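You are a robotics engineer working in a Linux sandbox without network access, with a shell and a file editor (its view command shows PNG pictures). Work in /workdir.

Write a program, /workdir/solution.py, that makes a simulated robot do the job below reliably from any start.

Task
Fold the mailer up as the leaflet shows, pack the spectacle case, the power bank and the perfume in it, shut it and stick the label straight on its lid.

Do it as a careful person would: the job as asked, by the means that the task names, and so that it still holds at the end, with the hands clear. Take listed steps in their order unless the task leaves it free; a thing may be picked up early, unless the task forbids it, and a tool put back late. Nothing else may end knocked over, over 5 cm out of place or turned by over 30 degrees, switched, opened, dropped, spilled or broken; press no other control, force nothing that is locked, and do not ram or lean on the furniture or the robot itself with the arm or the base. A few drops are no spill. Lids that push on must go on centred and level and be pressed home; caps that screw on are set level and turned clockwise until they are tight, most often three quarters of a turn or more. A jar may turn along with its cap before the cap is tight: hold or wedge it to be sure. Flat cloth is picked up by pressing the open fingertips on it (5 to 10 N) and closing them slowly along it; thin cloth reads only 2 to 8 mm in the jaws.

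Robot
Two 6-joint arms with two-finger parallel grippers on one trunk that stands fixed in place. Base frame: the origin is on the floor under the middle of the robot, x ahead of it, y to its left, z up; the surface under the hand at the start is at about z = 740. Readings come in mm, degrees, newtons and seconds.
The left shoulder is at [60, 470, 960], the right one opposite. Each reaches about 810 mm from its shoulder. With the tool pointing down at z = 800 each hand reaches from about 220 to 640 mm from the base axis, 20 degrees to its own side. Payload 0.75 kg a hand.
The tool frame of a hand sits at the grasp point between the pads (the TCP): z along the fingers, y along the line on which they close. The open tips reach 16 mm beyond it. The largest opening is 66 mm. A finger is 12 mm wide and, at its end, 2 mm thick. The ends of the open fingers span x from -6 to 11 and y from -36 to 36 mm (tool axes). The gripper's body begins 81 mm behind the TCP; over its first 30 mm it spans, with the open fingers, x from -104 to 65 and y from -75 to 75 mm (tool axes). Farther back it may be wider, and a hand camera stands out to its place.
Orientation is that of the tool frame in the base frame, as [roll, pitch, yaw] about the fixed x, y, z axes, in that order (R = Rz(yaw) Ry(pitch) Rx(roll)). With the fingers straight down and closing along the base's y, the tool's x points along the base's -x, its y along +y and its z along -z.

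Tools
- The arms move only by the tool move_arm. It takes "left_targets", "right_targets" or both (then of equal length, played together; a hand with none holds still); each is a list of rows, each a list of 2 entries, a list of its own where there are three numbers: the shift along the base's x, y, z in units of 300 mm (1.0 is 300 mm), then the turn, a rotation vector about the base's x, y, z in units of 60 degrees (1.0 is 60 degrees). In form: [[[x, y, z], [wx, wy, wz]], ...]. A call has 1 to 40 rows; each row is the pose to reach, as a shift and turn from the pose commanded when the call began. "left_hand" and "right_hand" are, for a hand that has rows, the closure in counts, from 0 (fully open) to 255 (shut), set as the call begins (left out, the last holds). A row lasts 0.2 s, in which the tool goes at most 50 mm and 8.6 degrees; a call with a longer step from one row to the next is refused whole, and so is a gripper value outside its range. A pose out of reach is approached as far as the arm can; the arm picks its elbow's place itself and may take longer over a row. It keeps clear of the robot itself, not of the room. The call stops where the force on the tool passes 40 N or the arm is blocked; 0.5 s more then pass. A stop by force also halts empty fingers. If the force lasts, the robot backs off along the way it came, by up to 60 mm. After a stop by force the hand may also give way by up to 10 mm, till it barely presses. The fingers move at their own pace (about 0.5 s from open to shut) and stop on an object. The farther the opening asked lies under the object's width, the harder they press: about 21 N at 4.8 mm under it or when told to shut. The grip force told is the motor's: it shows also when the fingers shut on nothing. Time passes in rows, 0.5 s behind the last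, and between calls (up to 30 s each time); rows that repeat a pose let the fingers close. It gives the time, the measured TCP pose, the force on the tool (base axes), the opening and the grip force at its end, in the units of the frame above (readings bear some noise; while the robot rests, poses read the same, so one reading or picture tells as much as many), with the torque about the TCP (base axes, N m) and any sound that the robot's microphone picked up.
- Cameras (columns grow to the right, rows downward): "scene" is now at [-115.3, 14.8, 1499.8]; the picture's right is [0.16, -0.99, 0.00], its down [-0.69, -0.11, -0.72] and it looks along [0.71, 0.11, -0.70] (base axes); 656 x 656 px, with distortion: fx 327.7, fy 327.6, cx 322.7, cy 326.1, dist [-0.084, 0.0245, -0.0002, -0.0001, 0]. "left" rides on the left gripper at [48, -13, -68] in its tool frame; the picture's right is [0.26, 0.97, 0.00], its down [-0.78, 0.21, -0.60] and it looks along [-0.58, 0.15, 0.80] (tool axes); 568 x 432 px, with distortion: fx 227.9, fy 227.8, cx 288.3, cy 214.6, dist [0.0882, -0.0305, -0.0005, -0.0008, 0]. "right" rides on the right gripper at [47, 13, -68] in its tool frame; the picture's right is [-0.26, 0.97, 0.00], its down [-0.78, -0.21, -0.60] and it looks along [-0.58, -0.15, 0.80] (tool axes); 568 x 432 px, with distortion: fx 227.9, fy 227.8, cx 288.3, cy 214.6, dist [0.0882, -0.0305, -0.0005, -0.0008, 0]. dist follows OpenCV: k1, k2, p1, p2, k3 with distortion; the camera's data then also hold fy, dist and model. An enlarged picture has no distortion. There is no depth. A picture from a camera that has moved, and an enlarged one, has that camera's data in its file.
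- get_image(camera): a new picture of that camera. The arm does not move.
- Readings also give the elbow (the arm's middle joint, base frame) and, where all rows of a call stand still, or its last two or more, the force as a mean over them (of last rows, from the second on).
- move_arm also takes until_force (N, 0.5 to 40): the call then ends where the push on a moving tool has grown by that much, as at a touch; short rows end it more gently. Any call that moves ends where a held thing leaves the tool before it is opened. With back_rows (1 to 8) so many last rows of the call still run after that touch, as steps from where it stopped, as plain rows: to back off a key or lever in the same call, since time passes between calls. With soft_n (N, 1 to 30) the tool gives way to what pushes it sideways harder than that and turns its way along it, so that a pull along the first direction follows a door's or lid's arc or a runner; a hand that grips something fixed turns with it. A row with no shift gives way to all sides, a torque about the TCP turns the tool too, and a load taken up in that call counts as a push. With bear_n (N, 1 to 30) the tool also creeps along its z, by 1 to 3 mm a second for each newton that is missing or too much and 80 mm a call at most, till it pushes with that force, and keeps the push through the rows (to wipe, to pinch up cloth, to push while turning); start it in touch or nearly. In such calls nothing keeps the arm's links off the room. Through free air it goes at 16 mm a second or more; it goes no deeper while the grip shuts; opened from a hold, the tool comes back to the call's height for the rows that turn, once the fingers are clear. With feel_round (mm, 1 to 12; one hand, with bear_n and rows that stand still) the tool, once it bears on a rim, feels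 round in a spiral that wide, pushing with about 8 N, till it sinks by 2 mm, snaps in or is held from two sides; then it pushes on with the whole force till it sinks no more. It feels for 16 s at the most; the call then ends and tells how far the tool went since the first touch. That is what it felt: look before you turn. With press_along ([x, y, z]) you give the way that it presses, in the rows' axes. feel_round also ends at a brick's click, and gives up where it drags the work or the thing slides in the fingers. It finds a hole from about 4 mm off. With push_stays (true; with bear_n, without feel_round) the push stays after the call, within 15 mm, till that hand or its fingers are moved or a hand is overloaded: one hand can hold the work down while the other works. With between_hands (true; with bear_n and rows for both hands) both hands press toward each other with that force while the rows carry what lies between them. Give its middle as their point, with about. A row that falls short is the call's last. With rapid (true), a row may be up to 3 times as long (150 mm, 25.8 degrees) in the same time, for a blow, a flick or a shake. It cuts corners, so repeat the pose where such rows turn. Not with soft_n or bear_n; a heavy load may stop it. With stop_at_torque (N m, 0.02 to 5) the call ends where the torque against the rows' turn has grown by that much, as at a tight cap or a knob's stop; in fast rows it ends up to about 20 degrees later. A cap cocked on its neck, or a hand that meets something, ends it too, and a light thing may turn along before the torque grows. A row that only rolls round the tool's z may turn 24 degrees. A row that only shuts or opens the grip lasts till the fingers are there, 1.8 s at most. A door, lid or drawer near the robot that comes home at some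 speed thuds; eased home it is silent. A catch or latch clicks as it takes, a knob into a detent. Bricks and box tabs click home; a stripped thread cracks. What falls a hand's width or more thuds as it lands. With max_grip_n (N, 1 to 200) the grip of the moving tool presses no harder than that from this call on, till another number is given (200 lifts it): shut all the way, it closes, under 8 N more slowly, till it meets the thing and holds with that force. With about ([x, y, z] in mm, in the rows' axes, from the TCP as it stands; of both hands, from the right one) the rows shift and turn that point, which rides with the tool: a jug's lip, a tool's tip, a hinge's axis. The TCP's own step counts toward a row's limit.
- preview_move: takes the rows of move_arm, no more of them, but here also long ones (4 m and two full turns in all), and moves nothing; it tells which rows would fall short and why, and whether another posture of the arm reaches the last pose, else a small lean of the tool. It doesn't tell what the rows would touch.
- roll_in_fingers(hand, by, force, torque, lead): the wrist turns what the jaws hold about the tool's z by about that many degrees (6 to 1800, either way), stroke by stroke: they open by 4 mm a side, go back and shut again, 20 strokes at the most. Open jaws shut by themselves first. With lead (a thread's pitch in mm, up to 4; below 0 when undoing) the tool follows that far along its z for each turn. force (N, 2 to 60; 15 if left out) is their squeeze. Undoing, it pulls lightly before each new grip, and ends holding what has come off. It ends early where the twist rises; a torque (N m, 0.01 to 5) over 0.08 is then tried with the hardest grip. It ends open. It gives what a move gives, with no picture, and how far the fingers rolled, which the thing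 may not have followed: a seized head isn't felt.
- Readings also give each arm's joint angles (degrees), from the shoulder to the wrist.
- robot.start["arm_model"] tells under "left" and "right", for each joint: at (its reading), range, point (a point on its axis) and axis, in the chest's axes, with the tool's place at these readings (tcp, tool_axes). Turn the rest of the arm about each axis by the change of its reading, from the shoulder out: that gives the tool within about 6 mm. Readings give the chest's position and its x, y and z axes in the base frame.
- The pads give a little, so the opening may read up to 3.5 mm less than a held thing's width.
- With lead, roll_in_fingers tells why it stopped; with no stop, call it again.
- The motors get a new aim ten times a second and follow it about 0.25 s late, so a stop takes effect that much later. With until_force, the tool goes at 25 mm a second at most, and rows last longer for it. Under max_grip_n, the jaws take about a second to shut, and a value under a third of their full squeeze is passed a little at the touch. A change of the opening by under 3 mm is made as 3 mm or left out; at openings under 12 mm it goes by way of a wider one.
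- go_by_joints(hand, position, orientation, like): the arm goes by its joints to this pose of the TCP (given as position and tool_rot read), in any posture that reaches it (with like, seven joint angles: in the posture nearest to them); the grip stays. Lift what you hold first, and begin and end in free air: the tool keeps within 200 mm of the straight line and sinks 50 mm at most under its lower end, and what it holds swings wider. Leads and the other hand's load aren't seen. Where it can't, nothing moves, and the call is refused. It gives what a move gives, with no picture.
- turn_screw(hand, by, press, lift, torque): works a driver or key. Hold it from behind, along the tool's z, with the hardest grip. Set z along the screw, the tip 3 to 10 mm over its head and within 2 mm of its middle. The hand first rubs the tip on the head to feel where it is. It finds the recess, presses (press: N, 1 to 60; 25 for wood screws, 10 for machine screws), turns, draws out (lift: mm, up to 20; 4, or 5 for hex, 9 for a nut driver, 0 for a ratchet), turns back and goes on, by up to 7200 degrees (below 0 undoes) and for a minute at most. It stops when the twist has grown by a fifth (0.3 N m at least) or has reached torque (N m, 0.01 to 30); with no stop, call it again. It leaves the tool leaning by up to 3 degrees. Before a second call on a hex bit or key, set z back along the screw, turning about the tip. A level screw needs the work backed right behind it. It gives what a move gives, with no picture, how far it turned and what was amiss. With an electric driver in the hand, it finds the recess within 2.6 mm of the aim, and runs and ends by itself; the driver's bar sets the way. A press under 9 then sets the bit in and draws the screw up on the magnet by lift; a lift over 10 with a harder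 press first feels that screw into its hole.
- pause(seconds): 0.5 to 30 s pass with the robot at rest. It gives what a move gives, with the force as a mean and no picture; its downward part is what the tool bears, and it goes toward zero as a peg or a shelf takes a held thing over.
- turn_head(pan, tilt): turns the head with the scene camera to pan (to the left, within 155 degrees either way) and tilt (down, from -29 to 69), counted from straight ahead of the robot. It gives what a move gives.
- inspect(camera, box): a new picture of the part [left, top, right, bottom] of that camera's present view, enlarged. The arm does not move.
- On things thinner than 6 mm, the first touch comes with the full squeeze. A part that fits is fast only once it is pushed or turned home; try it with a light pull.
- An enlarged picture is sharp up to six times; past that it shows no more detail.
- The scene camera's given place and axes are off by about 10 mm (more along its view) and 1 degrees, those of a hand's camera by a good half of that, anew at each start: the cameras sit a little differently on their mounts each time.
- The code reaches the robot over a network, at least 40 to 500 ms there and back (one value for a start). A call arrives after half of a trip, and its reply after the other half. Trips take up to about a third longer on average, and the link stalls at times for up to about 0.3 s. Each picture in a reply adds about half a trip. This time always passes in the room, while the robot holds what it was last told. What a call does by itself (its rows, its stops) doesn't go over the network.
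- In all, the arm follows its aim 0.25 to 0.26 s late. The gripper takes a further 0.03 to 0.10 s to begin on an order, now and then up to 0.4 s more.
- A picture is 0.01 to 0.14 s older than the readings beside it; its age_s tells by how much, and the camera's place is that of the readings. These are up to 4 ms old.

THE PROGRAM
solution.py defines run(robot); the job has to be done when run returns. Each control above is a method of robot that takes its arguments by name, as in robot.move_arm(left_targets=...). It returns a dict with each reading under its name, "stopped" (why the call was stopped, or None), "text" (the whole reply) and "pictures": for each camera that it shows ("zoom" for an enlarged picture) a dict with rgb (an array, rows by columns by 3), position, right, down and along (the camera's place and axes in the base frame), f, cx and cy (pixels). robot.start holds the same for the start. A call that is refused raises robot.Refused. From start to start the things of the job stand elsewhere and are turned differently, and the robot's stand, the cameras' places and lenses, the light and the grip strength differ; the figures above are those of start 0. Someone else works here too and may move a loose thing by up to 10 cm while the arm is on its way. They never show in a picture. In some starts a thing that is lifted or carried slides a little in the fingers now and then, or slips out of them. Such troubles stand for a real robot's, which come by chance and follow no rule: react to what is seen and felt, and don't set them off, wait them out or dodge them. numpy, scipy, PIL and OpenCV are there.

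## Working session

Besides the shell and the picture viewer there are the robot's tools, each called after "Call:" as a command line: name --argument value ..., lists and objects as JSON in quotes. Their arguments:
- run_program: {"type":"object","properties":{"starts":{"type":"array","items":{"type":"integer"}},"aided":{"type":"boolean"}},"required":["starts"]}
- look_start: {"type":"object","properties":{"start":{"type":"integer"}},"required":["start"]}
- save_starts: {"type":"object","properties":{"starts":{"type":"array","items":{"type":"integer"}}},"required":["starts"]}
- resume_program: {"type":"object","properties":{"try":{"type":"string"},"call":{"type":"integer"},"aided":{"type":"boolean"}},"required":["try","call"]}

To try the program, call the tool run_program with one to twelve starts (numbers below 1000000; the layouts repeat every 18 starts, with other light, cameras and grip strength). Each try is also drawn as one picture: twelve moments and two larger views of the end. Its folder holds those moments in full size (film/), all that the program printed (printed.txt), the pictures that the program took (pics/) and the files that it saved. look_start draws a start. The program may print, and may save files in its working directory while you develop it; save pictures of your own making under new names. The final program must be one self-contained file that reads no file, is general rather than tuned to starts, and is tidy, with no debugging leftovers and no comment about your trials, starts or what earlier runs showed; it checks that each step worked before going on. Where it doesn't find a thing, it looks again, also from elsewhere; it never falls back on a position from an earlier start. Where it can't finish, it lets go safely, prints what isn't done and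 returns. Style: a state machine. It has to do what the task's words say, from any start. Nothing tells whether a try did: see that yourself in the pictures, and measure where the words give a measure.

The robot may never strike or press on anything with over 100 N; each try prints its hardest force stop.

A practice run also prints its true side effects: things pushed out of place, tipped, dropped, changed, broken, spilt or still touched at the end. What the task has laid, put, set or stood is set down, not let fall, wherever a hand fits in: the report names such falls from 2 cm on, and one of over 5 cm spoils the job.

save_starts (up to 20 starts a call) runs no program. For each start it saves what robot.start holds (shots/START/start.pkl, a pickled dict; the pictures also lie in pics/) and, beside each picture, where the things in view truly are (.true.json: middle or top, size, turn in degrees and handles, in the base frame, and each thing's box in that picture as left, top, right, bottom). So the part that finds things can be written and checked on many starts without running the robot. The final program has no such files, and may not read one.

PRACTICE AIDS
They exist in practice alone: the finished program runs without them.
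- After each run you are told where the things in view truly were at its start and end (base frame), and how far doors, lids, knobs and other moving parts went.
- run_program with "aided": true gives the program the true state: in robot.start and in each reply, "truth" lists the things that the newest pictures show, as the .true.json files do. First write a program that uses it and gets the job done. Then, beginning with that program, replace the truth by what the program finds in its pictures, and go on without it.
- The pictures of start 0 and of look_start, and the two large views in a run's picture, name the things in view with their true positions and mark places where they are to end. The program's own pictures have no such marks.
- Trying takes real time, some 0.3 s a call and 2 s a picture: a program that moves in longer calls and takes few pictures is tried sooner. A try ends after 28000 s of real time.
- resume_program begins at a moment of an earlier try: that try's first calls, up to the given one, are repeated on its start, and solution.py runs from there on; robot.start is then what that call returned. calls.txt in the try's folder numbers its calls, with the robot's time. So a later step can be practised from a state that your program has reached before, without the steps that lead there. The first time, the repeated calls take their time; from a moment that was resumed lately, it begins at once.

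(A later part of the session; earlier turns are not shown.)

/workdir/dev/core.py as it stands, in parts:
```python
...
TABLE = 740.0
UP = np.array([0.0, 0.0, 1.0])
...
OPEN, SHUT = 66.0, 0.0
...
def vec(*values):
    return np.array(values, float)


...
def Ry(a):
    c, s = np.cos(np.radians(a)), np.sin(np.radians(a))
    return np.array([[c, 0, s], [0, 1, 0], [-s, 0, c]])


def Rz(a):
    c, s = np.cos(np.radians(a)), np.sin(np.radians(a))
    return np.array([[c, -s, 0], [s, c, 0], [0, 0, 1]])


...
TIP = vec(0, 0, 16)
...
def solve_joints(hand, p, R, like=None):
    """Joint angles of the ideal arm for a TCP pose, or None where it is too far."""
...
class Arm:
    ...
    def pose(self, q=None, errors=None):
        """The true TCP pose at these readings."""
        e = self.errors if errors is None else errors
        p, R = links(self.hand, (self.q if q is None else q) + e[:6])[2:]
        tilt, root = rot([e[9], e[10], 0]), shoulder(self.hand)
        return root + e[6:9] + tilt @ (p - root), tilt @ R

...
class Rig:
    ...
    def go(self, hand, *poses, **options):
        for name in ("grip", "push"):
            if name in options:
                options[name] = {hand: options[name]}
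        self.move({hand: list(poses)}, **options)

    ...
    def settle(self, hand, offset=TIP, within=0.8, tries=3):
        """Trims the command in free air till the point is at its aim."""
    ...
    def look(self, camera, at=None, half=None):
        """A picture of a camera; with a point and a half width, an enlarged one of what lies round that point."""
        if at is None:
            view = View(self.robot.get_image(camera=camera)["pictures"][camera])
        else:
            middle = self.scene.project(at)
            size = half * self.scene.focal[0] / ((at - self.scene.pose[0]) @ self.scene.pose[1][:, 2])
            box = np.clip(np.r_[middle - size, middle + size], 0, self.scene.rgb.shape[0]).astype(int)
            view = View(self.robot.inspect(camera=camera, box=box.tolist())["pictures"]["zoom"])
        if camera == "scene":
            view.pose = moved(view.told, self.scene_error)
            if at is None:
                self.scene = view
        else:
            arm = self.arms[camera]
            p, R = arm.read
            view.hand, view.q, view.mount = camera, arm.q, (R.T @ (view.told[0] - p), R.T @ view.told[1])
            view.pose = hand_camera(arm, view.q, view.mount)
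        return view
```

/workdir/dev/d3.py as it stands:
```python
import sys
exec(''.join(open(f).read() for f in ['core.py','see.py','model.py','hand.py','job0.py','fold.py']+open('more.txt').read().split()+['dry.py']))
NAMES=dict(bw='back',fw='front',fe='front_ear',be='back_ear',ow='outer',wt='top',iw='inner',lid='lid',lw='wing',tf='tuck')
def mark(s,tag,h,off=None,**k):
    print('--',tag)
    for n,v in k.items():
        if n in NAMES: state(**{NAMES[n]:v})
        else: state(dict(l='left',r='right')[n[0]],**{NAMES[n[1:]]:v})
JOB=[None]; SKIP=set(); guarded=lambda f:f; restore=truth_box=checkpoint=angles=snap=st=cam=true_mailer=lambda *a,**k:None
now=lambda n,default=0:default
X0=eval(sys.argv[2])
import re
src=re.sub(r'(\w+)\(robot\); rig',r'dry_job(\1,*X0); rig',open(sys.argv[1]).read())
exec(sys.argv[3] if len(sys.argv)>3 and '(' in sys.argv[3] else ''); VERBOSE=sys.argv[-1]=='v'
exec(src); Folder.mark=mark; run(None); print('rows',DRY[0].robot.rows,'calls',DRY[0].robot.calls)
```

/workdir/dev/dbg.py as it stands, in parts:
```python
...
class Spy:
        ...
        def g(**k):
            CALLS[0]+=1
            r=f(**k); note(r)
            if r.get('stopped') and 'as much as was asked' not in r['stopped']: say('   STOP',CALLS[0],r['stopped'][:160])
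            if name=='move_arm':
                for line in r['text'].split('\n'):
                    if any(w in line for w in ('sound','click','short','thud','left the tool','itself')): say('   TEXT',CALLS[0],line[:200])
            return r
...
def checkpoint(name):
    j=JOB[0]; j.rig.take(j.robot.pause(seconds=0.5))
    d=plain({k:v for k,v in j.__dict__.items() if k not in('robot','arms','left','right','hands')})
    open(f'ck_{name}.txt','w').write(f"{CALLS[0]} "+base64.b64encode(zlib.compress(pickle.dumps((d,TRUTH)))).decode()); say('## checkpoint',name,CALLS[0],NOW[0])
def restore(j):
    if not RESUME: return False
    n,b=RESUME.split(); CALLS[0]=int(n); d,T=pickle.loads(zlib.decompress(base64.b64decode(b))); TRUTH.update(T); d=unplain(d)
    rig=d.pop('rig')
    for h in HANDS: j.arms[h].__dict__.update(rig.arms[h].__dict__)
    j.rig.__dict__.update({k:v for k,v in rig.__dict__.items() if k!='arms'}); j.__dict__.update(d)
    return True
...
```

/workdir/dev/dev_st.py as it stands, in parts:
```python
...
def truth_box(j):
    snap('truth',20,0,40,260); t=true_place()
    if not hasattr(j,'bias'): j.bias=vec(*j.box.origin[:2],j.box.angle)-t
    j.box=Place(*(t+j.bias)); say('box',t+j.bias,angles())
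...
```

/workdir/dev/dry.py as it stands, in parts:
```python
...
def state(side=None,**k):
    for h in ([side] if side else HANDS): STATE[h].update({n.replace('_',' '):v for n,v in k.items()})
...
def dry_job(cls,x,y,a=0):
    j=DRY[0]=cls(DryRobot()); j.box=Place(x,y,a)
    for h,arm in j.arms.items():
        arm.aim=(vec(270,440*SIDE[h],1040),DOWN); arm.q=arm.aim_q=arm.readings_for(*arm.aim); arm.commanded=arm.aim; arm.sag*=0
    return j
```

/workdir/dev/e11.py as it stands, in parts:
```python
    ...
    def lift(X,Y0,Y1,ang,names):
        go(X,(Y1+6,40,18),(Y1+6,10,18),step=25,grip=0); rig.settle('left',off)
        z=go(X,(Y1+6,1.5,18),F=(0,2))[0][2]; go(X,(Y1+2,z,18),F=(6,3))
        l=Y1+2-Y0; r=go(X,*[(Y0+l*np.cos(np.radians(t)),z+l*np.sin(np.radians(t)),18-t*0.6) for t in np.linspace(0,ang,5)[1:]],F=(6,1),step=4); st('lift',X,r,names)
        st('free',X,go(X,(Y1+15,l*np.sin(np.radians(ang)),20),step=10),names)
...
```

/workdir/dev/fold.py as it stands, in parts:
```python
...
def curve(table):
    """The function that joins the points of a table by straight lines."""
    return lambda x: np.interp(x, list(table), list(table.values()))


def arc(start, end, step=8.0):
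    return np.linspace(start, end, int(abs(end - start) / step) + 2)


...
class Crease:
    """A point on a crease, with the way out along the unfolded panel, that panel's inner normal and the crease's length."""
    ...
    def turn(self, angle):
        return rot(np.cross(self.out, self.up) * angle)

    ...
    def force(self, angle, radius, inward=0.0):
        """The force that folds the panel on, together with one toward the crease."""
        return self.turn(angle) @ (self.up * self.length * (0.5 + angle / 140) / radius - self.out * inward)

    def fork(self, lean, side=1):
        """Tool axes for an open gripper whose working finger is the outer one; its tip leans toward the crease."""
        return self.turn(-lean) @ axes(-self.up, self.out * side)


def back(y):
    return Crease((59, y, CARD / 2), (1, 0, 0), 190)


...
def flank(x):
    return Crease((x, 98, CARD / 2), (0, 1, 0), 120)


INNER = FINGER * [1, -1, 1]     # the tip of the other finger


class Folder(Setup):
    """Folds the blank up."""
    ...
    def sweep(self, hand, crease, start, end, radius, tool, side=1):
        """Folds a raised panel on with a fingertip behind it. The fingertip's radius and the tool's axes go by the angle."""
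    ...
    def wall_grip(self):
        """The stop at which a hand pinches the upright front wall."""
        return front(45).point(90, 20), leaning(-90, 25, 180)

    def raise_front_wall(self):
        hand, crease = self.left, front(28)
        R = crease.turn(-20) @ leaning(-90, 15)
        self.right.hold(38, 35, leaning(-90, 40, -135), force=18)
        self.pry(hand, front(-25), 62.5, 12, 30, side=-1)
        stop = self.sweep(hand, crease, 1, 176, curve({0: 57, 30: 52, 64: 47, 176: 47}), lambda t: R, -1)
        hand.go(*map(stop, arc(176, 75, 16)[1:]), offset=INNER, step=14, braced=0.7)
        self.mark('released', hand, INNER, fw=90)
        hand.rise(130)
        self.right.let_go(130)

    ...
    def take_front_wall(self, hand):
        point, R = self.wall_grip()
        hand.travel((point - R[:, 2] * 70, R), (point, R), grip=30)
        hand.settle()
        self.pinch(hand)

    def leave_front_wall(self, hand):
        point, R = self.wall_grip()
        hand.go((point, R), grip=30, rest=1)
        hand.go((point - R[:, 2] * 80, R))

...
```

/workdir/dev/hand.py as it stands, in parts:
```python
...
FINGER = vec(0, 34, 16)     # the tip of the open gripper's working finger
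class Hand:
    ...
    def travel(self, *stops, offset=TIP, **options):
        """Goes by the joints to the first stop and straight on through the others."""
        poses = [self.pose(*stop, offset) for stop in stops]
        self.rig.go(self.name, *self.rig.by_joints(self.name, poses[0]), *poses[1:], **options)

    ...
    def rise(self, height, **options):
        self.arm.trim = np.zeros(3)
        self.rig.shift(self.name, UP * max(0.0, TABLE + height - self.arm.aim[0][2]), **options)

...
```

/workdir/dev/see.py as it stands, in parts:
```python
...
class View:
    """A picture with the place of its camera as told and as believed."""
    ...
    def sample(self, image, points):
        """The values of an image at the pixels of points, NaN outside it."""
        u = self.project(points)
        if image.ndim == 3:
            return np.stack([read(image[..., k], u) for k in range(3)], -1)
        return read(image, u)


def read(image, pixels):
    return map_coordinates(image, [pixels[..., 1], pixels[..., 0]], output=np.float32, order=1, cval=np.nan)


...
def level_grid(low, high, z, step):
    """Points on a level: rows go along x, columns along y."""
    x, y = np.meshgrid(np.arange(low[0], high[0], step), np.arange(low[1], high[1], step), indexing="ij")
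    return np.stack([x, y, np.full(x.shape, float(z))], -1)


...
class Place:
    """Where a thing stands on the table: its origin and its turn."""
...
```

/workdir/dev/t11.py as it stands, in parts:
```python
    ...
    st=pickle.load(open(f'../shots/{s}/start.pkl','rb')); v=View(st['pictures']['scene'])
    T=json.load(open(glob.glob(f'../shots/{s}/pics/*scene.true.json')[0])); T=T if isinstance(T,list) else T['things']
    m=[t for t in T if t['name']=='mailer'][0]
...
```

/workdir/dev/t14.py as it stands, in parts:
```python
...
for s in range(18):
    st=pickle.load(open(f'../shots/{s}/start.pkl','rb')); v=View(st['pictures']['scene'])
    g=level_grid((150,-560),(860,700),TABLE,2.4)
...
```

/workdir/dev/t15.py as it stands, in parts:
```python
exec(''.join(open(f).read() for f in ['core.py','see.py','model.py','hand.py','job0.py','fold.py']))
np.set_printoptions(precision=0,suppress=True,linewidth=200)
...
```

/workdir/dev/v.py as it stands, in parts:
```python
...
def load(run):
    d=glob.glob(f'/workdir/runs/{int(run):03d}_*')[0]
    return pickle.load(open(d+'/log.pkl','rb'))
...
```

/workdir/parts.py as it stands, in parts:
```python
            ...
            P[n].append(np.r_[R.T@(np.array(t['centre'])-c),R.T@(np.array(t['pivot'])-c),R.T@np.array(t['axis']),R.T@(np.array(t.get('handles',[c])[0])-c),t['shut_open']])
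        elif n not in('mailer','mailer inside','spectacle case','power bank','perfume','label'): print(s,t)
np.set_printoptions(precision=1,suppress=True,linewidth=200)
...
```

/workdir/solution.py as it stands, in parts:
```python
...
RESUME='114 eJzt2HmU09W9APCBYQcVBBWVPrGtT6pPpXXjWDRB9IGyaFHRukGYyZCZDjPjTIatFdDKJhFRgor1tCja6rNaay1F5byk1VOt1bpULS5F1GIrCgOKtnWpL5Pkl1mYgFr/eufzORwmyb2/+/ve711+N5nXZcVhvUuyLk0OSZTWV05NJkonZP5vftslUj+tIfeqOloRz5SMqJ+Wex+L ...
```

View /workdir/pics/v.png

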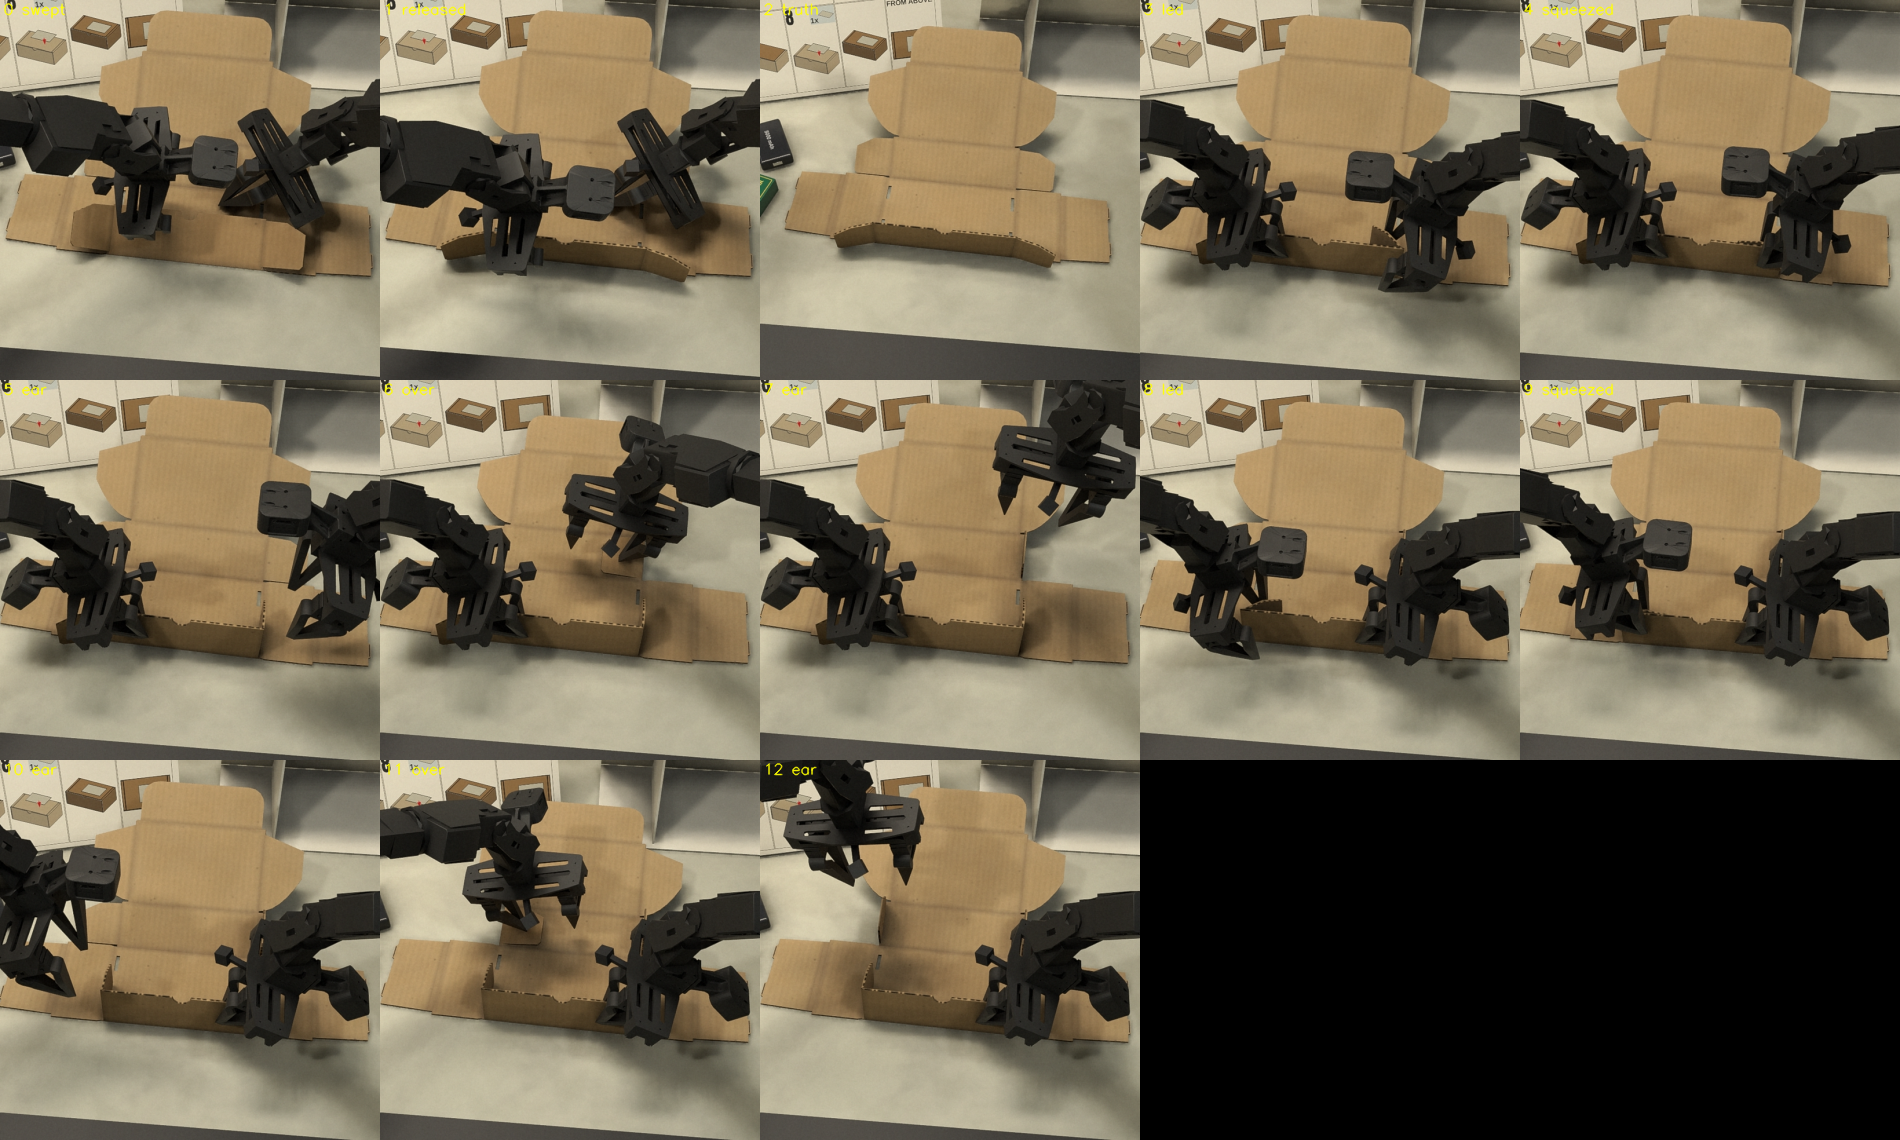

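```bash
cd /workdir/dev
python3 - <<'E'
s=open('fold.py').read()
s=s.replace("stop = self.sweep(hand, crease, 1, 176, curve({0: 57, 30: 52, 64: 47, 176: 47}), lambda t: R, -1)","stop = self.sweep(hand, crease, 1, 154, curve({0: 57, 30: 52, 64: 47}), lambda t: R, -1)").replace("arc(176, 75, 16)","arc(154, 75, 16)")
s+='''
    # The side walls

    def carry(self, hand, stop, goal, force=14.0):
        """Slides the mailer to a place by the hand that pinches it."""
        hand.go(stop, push=-2 * UP)
        self.box = goal
        hand.go(stop, step=18, push=-2 * UP)
        hand.go(stop, push=-force * UP)

    def raise_side(self, hand, lift, set_down):
        """Gets the outer finger under the lifted side flap and curls the flap up and over."""
        def stop(y, z, lean=34):
            return (-8, y, z), Ry(-8) @ flank(0).fork(lean, -1)

        lift()
        hand.travel(stop(243, 70, 28), stop(240, 4), offset=INNER, grip=OPEN)
        hand.settle(INNER)
        hand.go(stop(222, 4), stop(214, 11), offset=INNER, step=7)
        self.mark('under', hand, INNER)
        set_down()
        self.mark('down', hand, INNER)
        way = [(200, 36), (182, 64), (152, 90), (118, 102), (85, 99), (62, 83), (52, 60)]
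        push = [(0, -1.5, 1), (0, -1.5, 1), (0, -1.5, 0), (0, -2, 0), (0, -2, -1), (0, -1.5, -2), (0, 0, -3)]
        hand.go(*[stop(*point) for point in way], offset=INNER, step=11, push=push, braced=0.7)
        self.mark('curled', hand, INNER)
        hand.go(*[stop(*point) for point in way[-2:1:-1]], stop(165, 150), offset=INNER, step=22, braced=0.7)
        self.mark('side', hand, INNER)

    def ear_grip(self, wall):
        return back(93).point(wall, 38, -38), Ry(-np.interp(wall, (20, 88), (-22, 28))) @ flank(0).fork(0, -1)

    def hold_back_wall(self, hand, rest):
        """Pinches the back ear, draws the back wall upright by it and presses the mailer down."""
        point, R = self.ear_grip(rest)
        hand.travel((point - R[:, 2] * 70, R), (point, R), offset=PAD, grip=30)
        hand.settle(PAD)
        self.rig.grip(hand.name, SHUT)
        self.mark('pinched', hand, PAD)
        hand.go(*map(self.ear_grip, arc(rest, 87)), offset=PAD, step=8, braced=0.7,
                push=[back(0).force(t + 45, 54) * np.interp(t, (rest, 60), (0.3, 0.7)) - UP * np.interp(t, (50, 87), (0, 10)) for t in arc(rest, 87)])
        hand.go(self.ear_grip(87), offset=PAD, push=-12 * UP, braced=0.7)
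        self.mark('upright', hand, PAD)

    def roll_grip(self, z=20):
        return (-8, 94.5, z), Ry(-10) @ flank(0).fork(0, -1)

    def roll_side(self, hand):
        """Rolls the inner wall over with the far finger while the near one backs the outer wall, and squeezes."""
        def stop(y, z, lean):
            return (-8, y, z), Ry(-10) @ flank(0).fork(lean, -1)

        hand.travel(stop(172, 150, 36), stop(170, 92, 36), offset=FINGER, grip=OPEN)
        hand.go(stop(135, 97, 38), stop(105, 101, 40), stop(80, 97, 42), stop(62, 84, 42), offset=FINGER, step=11,
                push=[(0, -1, 0), (0, -2, 0), (0, -2, -1), (0, -1.5, -2)], braced=0.7)
        self.mark('r60', hand, FINGER)
        for near, far in (((100, 43), (54, 64)), ((100, 35), (58, 45)), ((100, 28), (69, 30)), ((100, 22), (82, 21))):
            across = vec(*near) - far
            hand.go(stop(*(vec(*near) + far) / 2, np.degrees(np.arctan2(-across[1], across[0]))),
                    grip=np.linalg.norm(across), step=10, push=-3 * UP, braced=0.7)
            self.mark('roll', hand)
        hand.go(self.roll_grip(), grip=SHUT, rest=3, push=-5 * UP)
        self.mark('squeezed', hand)
'''
s=s.replace("INNER = FINGER * [1, -1, 1]     # the tip of the other finger","INNER = FINGER * [1, -1, 1]     # the tip of the other finger\nPAD = vec(0, 0, 6)")
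open('fold.py','w').write(s)
E
cat > e24.py <<'E'
SKIP={'pried'}
@guarded
def run(robot):
    j=JOB[0]=Folder(robot); rig=j.rig; restore(j); L,R=j.hands
    if not RESUME: R.travel(j.wall_grip()); R.go(j.wall_grip(),grip=0)
    truth_box(j)
    j.carry(R,j.wall_grip(),Place(370,0,0)); truth_box(j)
    hinge=Crease((59,45,0),(-1,0,0),0); p,Rw=j.wall_grip()
    j.raise_side(L,lambda:R.go((hinge.carry(16,p),hinge.turn(16)@Rw),step=12),lambda:(R.go((p,Rw),step=10),R.go((p,Rw),push=-14*UP)))
    if not RESUME: state('left',outer=47,top=21,inner=21)
    checkpoint('j')
    truth_box(j)
    j.take_front_wall(L); j.leave_front_wall(R); R.rise(150)
    j.hold_back_wall(R,now('back wall',20))
    if not RESUME: state(back=87)
    j.leave_front_wall(L); L.rise(170); checkpoint('k')
    j.roll_side(L); checkpoint('l')
    L.go(j.roll_grip(),grip=40,rest=3); j.mark('opened',L)
E
sed -i 's/^JOB=\[None\]; SKIP=set();/RESUME=None; JOB=[None]; SKIP=set();/' d3.py
python3 d3.py e24.py 414,9,-2 "state(back=20,front=90,front_ear=90,back_ear=94)"
```

```text
<lambda>:9 r n=5 [-49. -45.  53.] [ 47.  36.  93.  38.  50. 115.] r.front/finger=-4
raise_side:974 l n=33 [-11. 212.  23.] [ 27.  24. 130.  85.  27. 125.] items=-14 ROOM=8
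raise_side:976 l n=5 [-11. 186.  30.] [ 31.  24. 128.  83.  25. 132.] items=-8
-- under
<lambda>:9 r n=4 [-59. -45.  21.] [ 53.  33. 104.  35.  26. 114.] r.front/finger=-2
-- downTraceback (most recent call last):
  File "/workdir/dev/d3.py", line 15, in <module>
    exec(src); Folder.mark=mark; run(None); print('rows',DRY[0].robot.rows,'calls',DRY[0].robot.calls)
                                 ~~~^^^^^^
  File "<string>", line 9, in run
  File "<string>", line 982, in raise_side
  File "<string>", line 634, in go
  File "<string>", line 1068, in dry_move
  File "<string>", line 276, in move
  File "<string>", line 1065, in dry_rows
  File "<string>", line 265, in rows_for
  File "<string>", line 185, in row_after
Trouble: the left hand does not reach
```

```bash
cd /workdir/dev; cat > t16.py <<'E'
exec(''.join(open(f).read() for f in ['core.py','see.py','model.py','hand.py','job0.py','fold.py','dry.py']))
def path(j,h,stops):
    Q=[]
    for p,R,off in stops:
        q=solve_joints(h.name,*h.pose(p,R,off))
        if q is None: return None
        Q.append(q)
    Q=np.array(Q); Q=np.degrees(np.unwrap(np.radians(Q),axis=0))
    return Q
def rep(Q):
    if Q is None: return 'far'.ljust(34)
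    return f"q3>{Q[:,2].min():3.0f} q5>{Q[:,4].min():3.0f} q4 {Q[:,3].min():4.0f}{Q[:,3].max():4.0f} q6 {Q[:,5].min():4.0f}{Q[:,5].max():4.0f}"
for x,y in((370,0),(370,60),(420,0)):
  for a in (-40,-25,-10,0):
    j=dry_job(Folder,x,y,a); L,R=j.hands
    for side,beta in ((1,25),(1,15),(-1,10)):
        T=lambda l,b=beta:Ry(-b)@flank(0).fork(l,side); far=FINGER*[1,-side,1]
        roll=[((-12,yy,z),T(l),far) for yy,z,l in((170,92,36),(135,97,38),(105,101,40),(80,97,42),(62,84,42))]+[((-12,yy,z),T(l),TIP) for yy,z,l in((77,53,25),(79,40,13),(85,29,4),(94,20,0))]
        print(x,y,a,side,beta,rep(path(j,L,roll)))
    for side in(1,-1):
        ear=[(back(93).point(w,38,-38),Ry(-b)@flank(0).fork(0,side),PAD) for w,b in zip((20,40,60,87),(-22,-5,12,28) if side<0 else(-10,10,25,42))]
        print('            ear',side,rep(path(j,R,ear)))
E
python3 t16.py
```

```text
370 0 -40 1 25 q3> 83 q5> 21 q4  -10  62 q6  -59  17
370 0 -40 1 15 q3> 75 q5> 38 q4   -3  53 q6  -44  10
370 0 -40 -1 10 q3> 70 q5> 46 q4   -2  49 q6  143 189
            ear 1 q3> 80 q5> 56 q4  -40  12 q6   77 130
            ear -1 q3> 84 q5> 55 q4  -30  25 q6 -115 -58
370 0 -25 1 25 q3>102 q5> 16 q4  -29  78 q6  -65  53
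370 0 -25 1 15 q3> 93 q5> 32 q4  -11  64 q6  -45  34
370 0 -25 -1 10 q3> 88 q5> 40 q4   -6  59 q6  142 209
            ear 1 q3> 78 q5> 54 q4  -49  10 q6   62 124
            ear -1 q3> 72 q5> 54 q4  -35  20 q6 -125 -69
370 0 -10 1 25 q3>102 q5>  7 q4  -37 105 q6  -77  78
370 0 -10 1 15 q3> 96 q5> 21 q4  -17  83 q6  -50  57
370 0 -10 -1 10 q3> 92 q5> 28 q4  -10  75 q6  140 230
            ear 1 q3> 63 q5> 46 q4  -60   8 q6   48 119
            ear -1 q3> 50 q5> 45 q4  -39  16 q6 -135 -82
370 0 0 1 25 q3>101 q5>  6 q4  -43 134 q6 -271 -89
370 0 0 1 15 q3> 96 q5> 15 q4  -19 102 q6  -59  71
370 0 0 -1 10 q3> 93 q5> 21 q4  -12  90 q6  135 243
            ear 1 q3> 50 q5> 40 q4  -67   7 q6   40 116
            ear -1 q3> 24 q5> 38 q4  -40  14 q6 -140 -92
370 60 -40 1 25 q3> 89 q5> 15 q4   -5  62 q6  -67   7
370 60 -40 1 15 q3> 81 q5> 31 q4   -1  52 q6  -51   4
370 60 -40 -1 10 q3> 77 q5> 39 q4   -1  49 q6  135 183
            ear 1 q3> 57 q5> 62 q4  -38  11 q6   83 124
            ear -1 q3> 64 q5> 62 q4  -27  24 q6 -108 -61
370 60 -25 1 25 q3>112 q5> 12 q4  -34  78 q6  -72  53
370 60 -25 1 15 q3>105 q5> 28 q4  -11  65 q6  -53  29
370 60 -25 -1 10 q3>101 q5> 35 q4   -6  59 q6  135 204
            ear 1 q3> 62 q5> 63 q4  -45  10 q6   68 118
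            ear -1 q3> 55 q5> 62 q4  -32  21 q6 -118 -73
370 60 -10 1 25 q3>115 q5>  9 q4  -44 104 q6  -84  82
370 60 -10 1 15 q3>108 q5> 20 q4  -18  84 q6  -59  54
370 60 -10 -1 10 q3>105 q5> 27 q4  -10  76 q6  131 226
            ear 1 q3> 41 q5> 55 q4  -53   8 q6   54 112
            ear -1 far                               
370 60 0 1 25 q3>114 q5>  2 q4  110 316 q6 -267 -90
370 60 0 1 15 q3>109 q5> 13 q4  -21 103 q6  -67  70
370 60 0 -1 10 q3>106 q5> 19 q4  -13  92 q6  126 240
            ear 1 far                               
            ear -1 far                               
420 0 -40 1 25 q3> 66 q5> 26 q4   -4  57 q6  -53   7
420 0 -40 1 15 q3> 55 q5> 43 q4   -1  49 q6  -39   5
420 0 -40 -1 10 q3> 49 q5> 52 q4   -1  46 q6  148 184
            ear 1 q3> 73 q5> 60 q4  -42  11 q6   74 124
            ear -1 q3> 74 q5> 61 q4  -30  23 q6 -115 -64
420 0 -25 1 25 q3> 93 q5> 21 q4  -22  70 q6  -57  41
420 0 -25 1 15 q3> 83 q5> 38 q4   -8  58 q6  -40  27
420 0 -25 -1 10 q3> 77 q5> 46 q4   -5  54 q6  147 204
            ear 1 q3> 63 q5> 56 q4  -50   9 q6   60 119
            ear -1 q3> 54 q5> 56 q4  -34  19 q6 -125 -76
420 0 -10 1 25 q3> 95 q5> 12 q4  -32  91 q6  -66  68
420 0 -10 1 15 q3> 87 q5> 27 q4  -14  72 q6  -42  49
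420 0 -10 -1 10 q3> 82 q5> 34 q4   -8  66 q6  146 224
            ear 1 q3> 42 q5> 47 q4  -59   7 q6   47 113
            ear -1 far                               
420 0 0 1 25 q3> 94 q5>  8 q4  -34 115 q6  -79  81
420 0 0 1 15 q3> 88 q5> 20 q4  -17  87 q6  -46  64
420 0 0 -1 10 q3> 84 q5> 27 q4  -10  78 q6  145 237
            ear 1 far                               
            ear -1 far                               
```

```bash
cd /workdir/dev; cat > t17.py <<'E'
import json,glob,pickle
exec(''.join(open(f).read() for f in ['core.py','see.py']))
tiles=[]
for s in range(18):
    st=pickle.load(open(f'../shots/{s}/start.pkl','rb')); v=View(st['pictures']['scene'])
    g=level_grid((150,-560),(850,700),TABLE,4.0); im=np.nan_to_num(v.sample(v.rgb.astype(np.float32),g)).astype(np.uint8)[::-1,::-1].copy()
    px=lambda x,y:(int((700-y)/4),int((850-x)/4))
    T=json.load(open(glob.glob(f'../shots/{s}/pics/*scene.true.json')[0])); T=T if isinstance(T,list) else T['things']
    row=[]
    for t in T:
        if t['name'] in('label','perfume','power bank','spectacle case'):
            c=np.array(t['centre'][:2]); sz=(120,118) if t['name']=='label' else t['size'][:2]
            P=np.array([c+Rz(t['yaw'])[:2,:2]@(np.array(k)*sz/2) for k in((1,1),(1,-1),(-1,-1),(-1,1))])
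            cv2.polylines(im,[np.array([px(*p) for p in P])],True,(255,255,0),1); row.append((t['name'][:3],c.round().tolist(),round(t['yaw'])))
    for y in(-230,0,230): cv2.line(im,px(150,y),px(850,y),(255,0,0),1)
    for x in(400,600): cv2.line(im,px(x,-560),px(x,700),(255,0,0),1)
    cv2.putText(im,str(s),(3,16),0,0.6,(0,255,255),2); tiles.append(im); print(s,row)
out=np.vstack([np.hstack(tiles[i:i+6]) for i in(0,6,12)])
cv2.imwrite('../pics/lay.png',out[...,::-1])
E
python3 t17.py
```

```text
0 [('spe', [397.0, 483.0], -3), ('pow', [583.0, 444.0], -13), ('per', [444.0, 587.0], 47), ('lab', [390.0, -274.0], -107)]
1 [('spe', [302.0, 358.0], -120), ('pow', [488.0, 332.0], 152), ('per', [339.0, 470.0], -4), ('lab', [459.0, -283.0], -114)]
2 [('spe', [277.0, 335.0], 34), ('pow', [510.0, 309.0], -66), ('per', [420.0, 437.0], -8), ('lab', [381.0, -315.0], -85)]
3 [('spe', [217.0, 361.0], -99), ('pow', [442.0, 404.0], -12), ('per', [319.0, 371.0], -9), ('lab', [383.0, -374.0], -81)]
4 [('spe', [262.0, 385.0], -46), ('pow', [494.0, 305.0], 157), ('per', [409.0, 396.0], 144), ('lab', [434.0, -290.0], -127)]
5 [('spe', [339.0, 521.0], 92), ('pow', [429.0, 335.0], 102), ('per', [271.0, 335.0], -89), ('lab', [349.0, -355.0], -51)]
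6 [('spe', [462.0, 477.0], -73), ('pow', [581.0, 508.0], 36), ('per', [414.0, 356.0], 7), ('lab', [566.0, -286.0], -59)]
7 [('spe', [409.0, 370.0], 28), ('pow', [546.0, 279.0], -176), ('per', [550.0, 370.0], -109), ('lab', [240.0, -293.0], -127)]
8 [('spe', [365.0, 404.0], -94), ('pow', [522.0, 293.0], -154), ('per', [411.0, 292.0], -17), ('lab', [397.0, -391.0], -86)]
9 [('spe', [258.0, 424.0], 137), ('pow', [503.0, 293.0], -141), ('per', [396.0, 396.0], -116), ('lab', [423.0, -341.0], -122)]
10 [('spe', [265.0, 437.0], -57), ('pow', [524.0, 357.0], 55), ('per', [383.0, 372.0], -74), ('lab', [314.0, -356.0], -76)]
11 [('spe', [306.0, 334.0], -75), ('pow', [323.0, 476.0], -71), ('per', [502.0, 343.0], 135), ('lab', [390.0, -415.0], -93)]
12 [('spe', [269.0, 399.0], 73), ('pow', [377.0, 296.0], -68), ('per', [478.0, 317.0], 19), ('lab', [338.0, -317.0], -95)]
13 [('spe', [337.0, 348.0], 132), ('pow', [473.0, 287.0], -10), ('per', [461.0, 374.0], 42), ('lab', [500.0, -374.0], -80)]
14 [('spe', [255.0, 351.0], 158), ('pow', [389.0, 314.0], -65), ('per', [465.0, 435.0], 62), ('lab', [266.0, -387.0], -79)]
15 [('spe', [297.0, 434.0], -55), ('pow', [483.0, 304.0], -77), ('per', [530.0, 454.0], 145), ('lab', [422.0, -345.0], -92)]
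16 [('spe', [306.0, 339.0], 79), ('pow', [329.0, 466.0], -4), ('per', [436.0, 431.0], 30), ('lab', [488.0, -305.0], -113)]
17 [('spe', [269.0, 387.0], 93), ('pow', [475.0, 303.0], -125), ('per', [416.0, 458.0], -27), ('lab', [471.0, -312.0], -54)]
```

View /workdir/pics/lay.png

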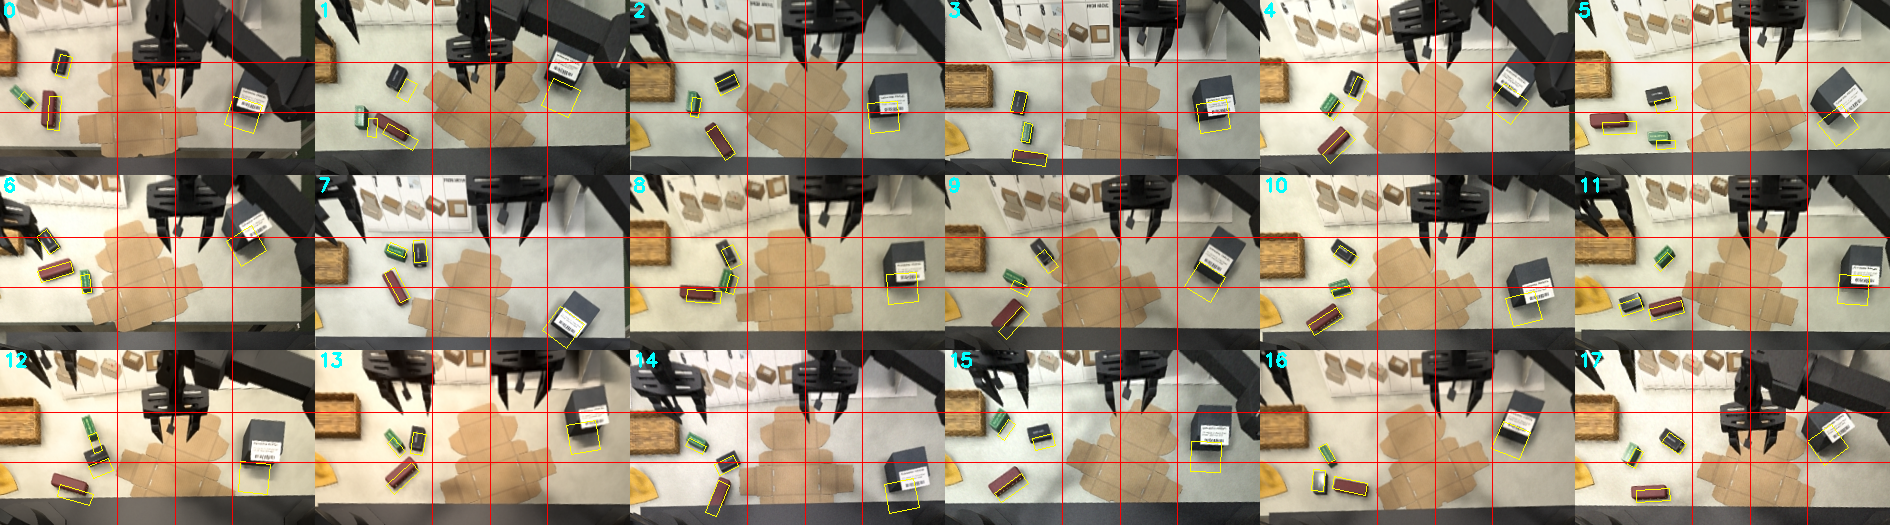

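```bash
cd /workdir/dev; python3 - <<'E'
s=open('fold.py').read()
s=s.replace("return (-8, y, z), Ry(-8) @ flank(0).fork(lean, -1)","return (-10, y, z), Ry(-np.interp(y, (120, 200), (18, 5))) @ flank(0).fork(lean)")
a=s.index("    def raise_side("); b=s.index("    def ear_grip(")
s=s[:a]+s[a:b].replace("INNER","FINGER")+s[b:]
s=s.replace("return (-8, 94.5, z), Ry(-10) @ flank(0).fork(0, -1)","return (-12, 94.5, z), Ry(-20) @ flank(0).fork(0)")
s=s.replace("return (-8, y, z), Ry(-10) @ flank(0).fork(lean, -1)","return (-12, y, z), Ry(-20) @ flank(0).fork(lean)")
a=s.index("    def roll_side(")
s=s[:a]+s[a:].replace("FINGER","INNER")
open('fold.py','w').write(s)
E
sed -i 's/Place(370,0,0)/Place(375,0,-27)/' e24.py
python3 d3.py e24.py 414,9,-2 "state(back=20,front=90,front_ear=90,back_ear=94)" v
```

```text
run:5 r n=20 [-59. -45.  21.] [ 50.  38.  95.  31.  31. 118.] 
run:5 r n=1 [-59. -45.  21.] [ 50.  38.  95.  31.  31. 118.] 
carry:963 r n=1 [-59. -45.  21.] [ 50.  38.  95.  31.  31. 118.] Traceback (most recent call last):
  File "/workdir/dev/d3.py", line 15, in <module>
    exec(src); Folder.mark=mark; run(None); print('rows',DRY[0].robot.rows,'calls',DRY[0].robot.calls)
                                 ~~~^^^^^^
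  File "<string>", line 7, in run
  File "<string>", line 965, in carry
  File "<string>", line 634, in go
  File "<string>", line 1068, in dry_move
  File "<string>", line 276, in move
  File "<string>", line 1065, in dry_rows
  File "<string>", line 265, in rows_for
  File "<string>", line 185, in row_after
Trouble: the right hand does not reach
```

```bash
cd /workdir/dev; python3 - <<'E'
s=open('fold.py').read()
s=s.replace("def raise_side(self, hand, lift, set_down):","def raise_side(self, hand, lift, set_down, pitch):").replace("Ry(-np.interp(y, (120, 200), (18, 5)))","Ry(-np.interp(y, (120, 200), (pitch, 0)))")
open('fold.py','w').write(s)
E
cat > e24.py <<'E'
SKIP={'pried'}
@guarded
def run(robot):
    j=JOB[0]=Folder(robot); rig=j.rig; restore(j); L,R=j.hands
    if not RESUME: R.travel(j.wall_grip()); R.go(j.wall_grip(),grip=0)
    truth_box(j)
    j.carry(R,j.wall_grip(),Place(375,-10,0)); truth_box(j)
    hinge=Crease((59,45,0),(-1,0,0),0); p,Rw=j.wall_grip()
    j.raise_side(L,lambda:R.go((hinge.carry(16,p),hinge.turn(16)@Rw),step=12),lambda:(R.go((p,Rw),step=10),R.go((p,Rw),push=-14*UP)),0)
    if not RESUME: state('left',outer=47,top=21,inner=21)
    checkpoint('j')
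    truth_box(j)
    j.take_front_wall(L); j.leave_front_wall(R); R.rise(150)
    j.carry(L,j.wall_grip(),Place(380,10,-27)); truth_box(j)
    j.hold_back_wall(R,now('back wall',20))
    if not RESUME: state(back=87)
    j.leave_front_wall(L); L.rise(170); checkpoint('k')
    j.roll_side(L); checkpoint('l')
    L.go(j.roll_grip(),grip=40,rest=3); j.mark('opened',L)
E
python3 d3.py e24.py 414,9,-2 "state(back=20,front=90,front_ear=90,back_ear=94)" v
```

```text
run:5 r n=20 [-59. -45.  21.] [ 50.  38.  95.  31.  31. 118.] 
run:5 r n=1 [-59. -45.  21.] [ 50.  38.  95.  31.  31. 118.] 
carry:963 r n=1 [-59. -45.  21.] [ 50.  38.  95.  31.  31. 118.] 
carry:965 r n=3 [-59. -45.  21.] [ 52.  33. 105.  36.  26. 111.] r.front/finger=-1
carry:966 r n=4 [-59. -45.  21.] [ 52.  33. 105.  36.  26. 111.] 
<lambda>:9 r n=5 [-49. -45.  53.] [ 45.  35.  94.  38.  50. 114.] r.front/finger=-4
raise_side:974 l n=12 [-10. 212.  23.] [ 26.  27. 123.  68.  33. -34.] items=-4
raise_side:976 l n=5 [-10. 186.  30.] [ 30.  27. 120.  66.  32. -28.] items=-4
-- under
<lambda>:9 r n=4 [-59. -45.  21.] [ 52.  33. 105.  36.  26. 111.] r.front/finger=-2
<lambda>:9 r n=5 [-59. -45.  21.] [ 52.  33. 105.  36.  26. 111.] 
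-- down
raise_side:982 l n=25 [-10.  24.  79.] [48. 33. 94. 42. 34. 16.] other=19
raise_side:982 r n=25 [-59. -45.  21.] [ 52.  33. 105.  36.  26. 111.] other=19
-- curled
raise_side:984 l n=11 [-10. 137. 169.] [ 36.  12. 109.  40.  45.  11.] other=24
raise_side:984 r n=11 [-59. -45.  21.] [ 52.  33. 105.  36.  26. 111.] other=24
-- side
take_front_wall:917 l n=22 [-59.  45.  21.] [ 53.  35. 101.  33.  28. 116.] l.front ear/finger=1 l.inner/block=-17
pinch:912 l n=3 [-59.  45.  21.] [ 53.  35. 101.  33.  28. 116.] l.inner/block=-17
pinch:913 l n=5 [-59.  45.  21.] [ 53.  35. 101.  33.  28. 116.] l.inner/block=-17
leave_front_wall:923 r n=6 [-59. -45.  21.] [ 52.  33. 105.  36.  26. 111.] r.front ear/finger=1
leave_front_wall:924 r n=2 [-59. -79.  94.] [ 49.  20. 110.  30.  34. 116.] 
run:13 r n=2 [-59. -79. 135.] [ 49.  15. 108.  25.  41. 121.] 
carry:963 l n=4 [-59.  45.  21.] [ 53.  35. 101.  33.  28. 116.] l.inner/block=-17
carry:965 l n=4 [-59.  45.  21.] [43. 38. 94. 35. 46. 82.] l.front/finger=-6 l.inner/block=-17
carry:966 l n=4 [-59.  45.  21.] [43. 38. 94. 35. 46. 82.] l.inner/block=-17
hold_back_wall:993 r n=44 [ 78. -93.  41.] [  38.   48.   69.   21.   74. -123.] 
hold_back_wall:995 r n=3 [ 78. -93.  41.] [  38.   48.   69.   21.   74. -123.] r.back ear/finger=1
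-- pinched
hold_back_wall:997 r n=10 [ 28. -93.  32.] [ 63.  41.  86. -33.  57. -70.] r.back ear/finger=1
hold_back_wall:997 l n=10 [-59.  45.  21.] [43. 38. 94. 35. 46. 82.] l.inner/block=-17
hold_back_wall:999 r n=1 [ 28. -93.  32.] [ 63.  41.  86. -33.  57. -70.] 
hold_back_wall:999 l n=1 [-59.  45.  21.] [43. 38. 94. 35. 46. 82.] l.inner/block=-17
-- upright
leave_front_wall:923 l n=6 [-59.  45.  21.] [43. 38. 94. 35. 46. 82.] l.front ear/finger=1 l.inner/block=-17
leave_front_wall:924 l n=2 [-59.  79.  94.] [39. 28. 95. 30. 55. 85.] 
run:17 l n=2 [-59.  79. 155.] [39. 23. 91. 28. 63. 90.] 
roll_side:1010 l n=26 [ -5. 198.  73.] [ 19.  33. 100.  55.  49. -53.] 
roll_side:1011 l n=13 [-4. 87. 63.] [ 31.  36.  99.  67.  45. -54.] l.outer/finger=0 l.inner/finger=-2
roll_side:1011 r n=13 [ 28. -93.  32.] [ 63.  41.  86. -33.  57. -70.] r.back ear/finger=1
-- r60
roll_side:1016 l n=3 [-12.  77.  53.] [ 40.  32. 102.  44.  29. -27.] l.inner/finger=-7
roll_side:1016 r n=3 [ 28. -93.  32.] [ 63.  41.  86. -33.  57. -70.] r.back ear/finger=1
-- roll
roll_side:1016 l n=2 [-12.  79.  40.] [ 45.  33. 100.  16.  25.   3.] l.inner/rail=-9
roll_side:1016 r n=2 [ 28. -93.  32.] [ 63.  41.  86. -33.  57. -70.] r.back ear/finger=1
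-- roll
roll_side:1016 l n=2 [-12.  84.  29.] [49. 35. 98. -8. 28. 28.] l.inner/rail=-10
roll_side:1016 r n=2 [ 28. -93.  32.] [ 63.  41.  86. -33.  57. -70.] r.back ear/finger=1
-- roll
roll_side:1016 l n=1 [-12.  91.  22.] [ 51.  37.  96. -21.  32.  41.] other=21 l.inner/rail=-10
roll_side:1016 r n=1 [ 28. -93.  32.] [ 63.  41.  86. -33.  57. -70.] other=21 r.back ear/finger=1
-- roll
roll_side:1019 l n=4 [-12.  94.  20.] [ 50.  36.  97. -16.  29.  35.] l.front/finger=2 l.front ear/finger=2 l.inner/rail=-14
-- squeezed
run:19 l n=5 [-12.  94.  20.] [ 50.  36.  97. -16.  29.  35.] l.front/finger=2 l.outer/finger=1 l.inner/rail=-14
-- opened
rows 272 calls 37
```

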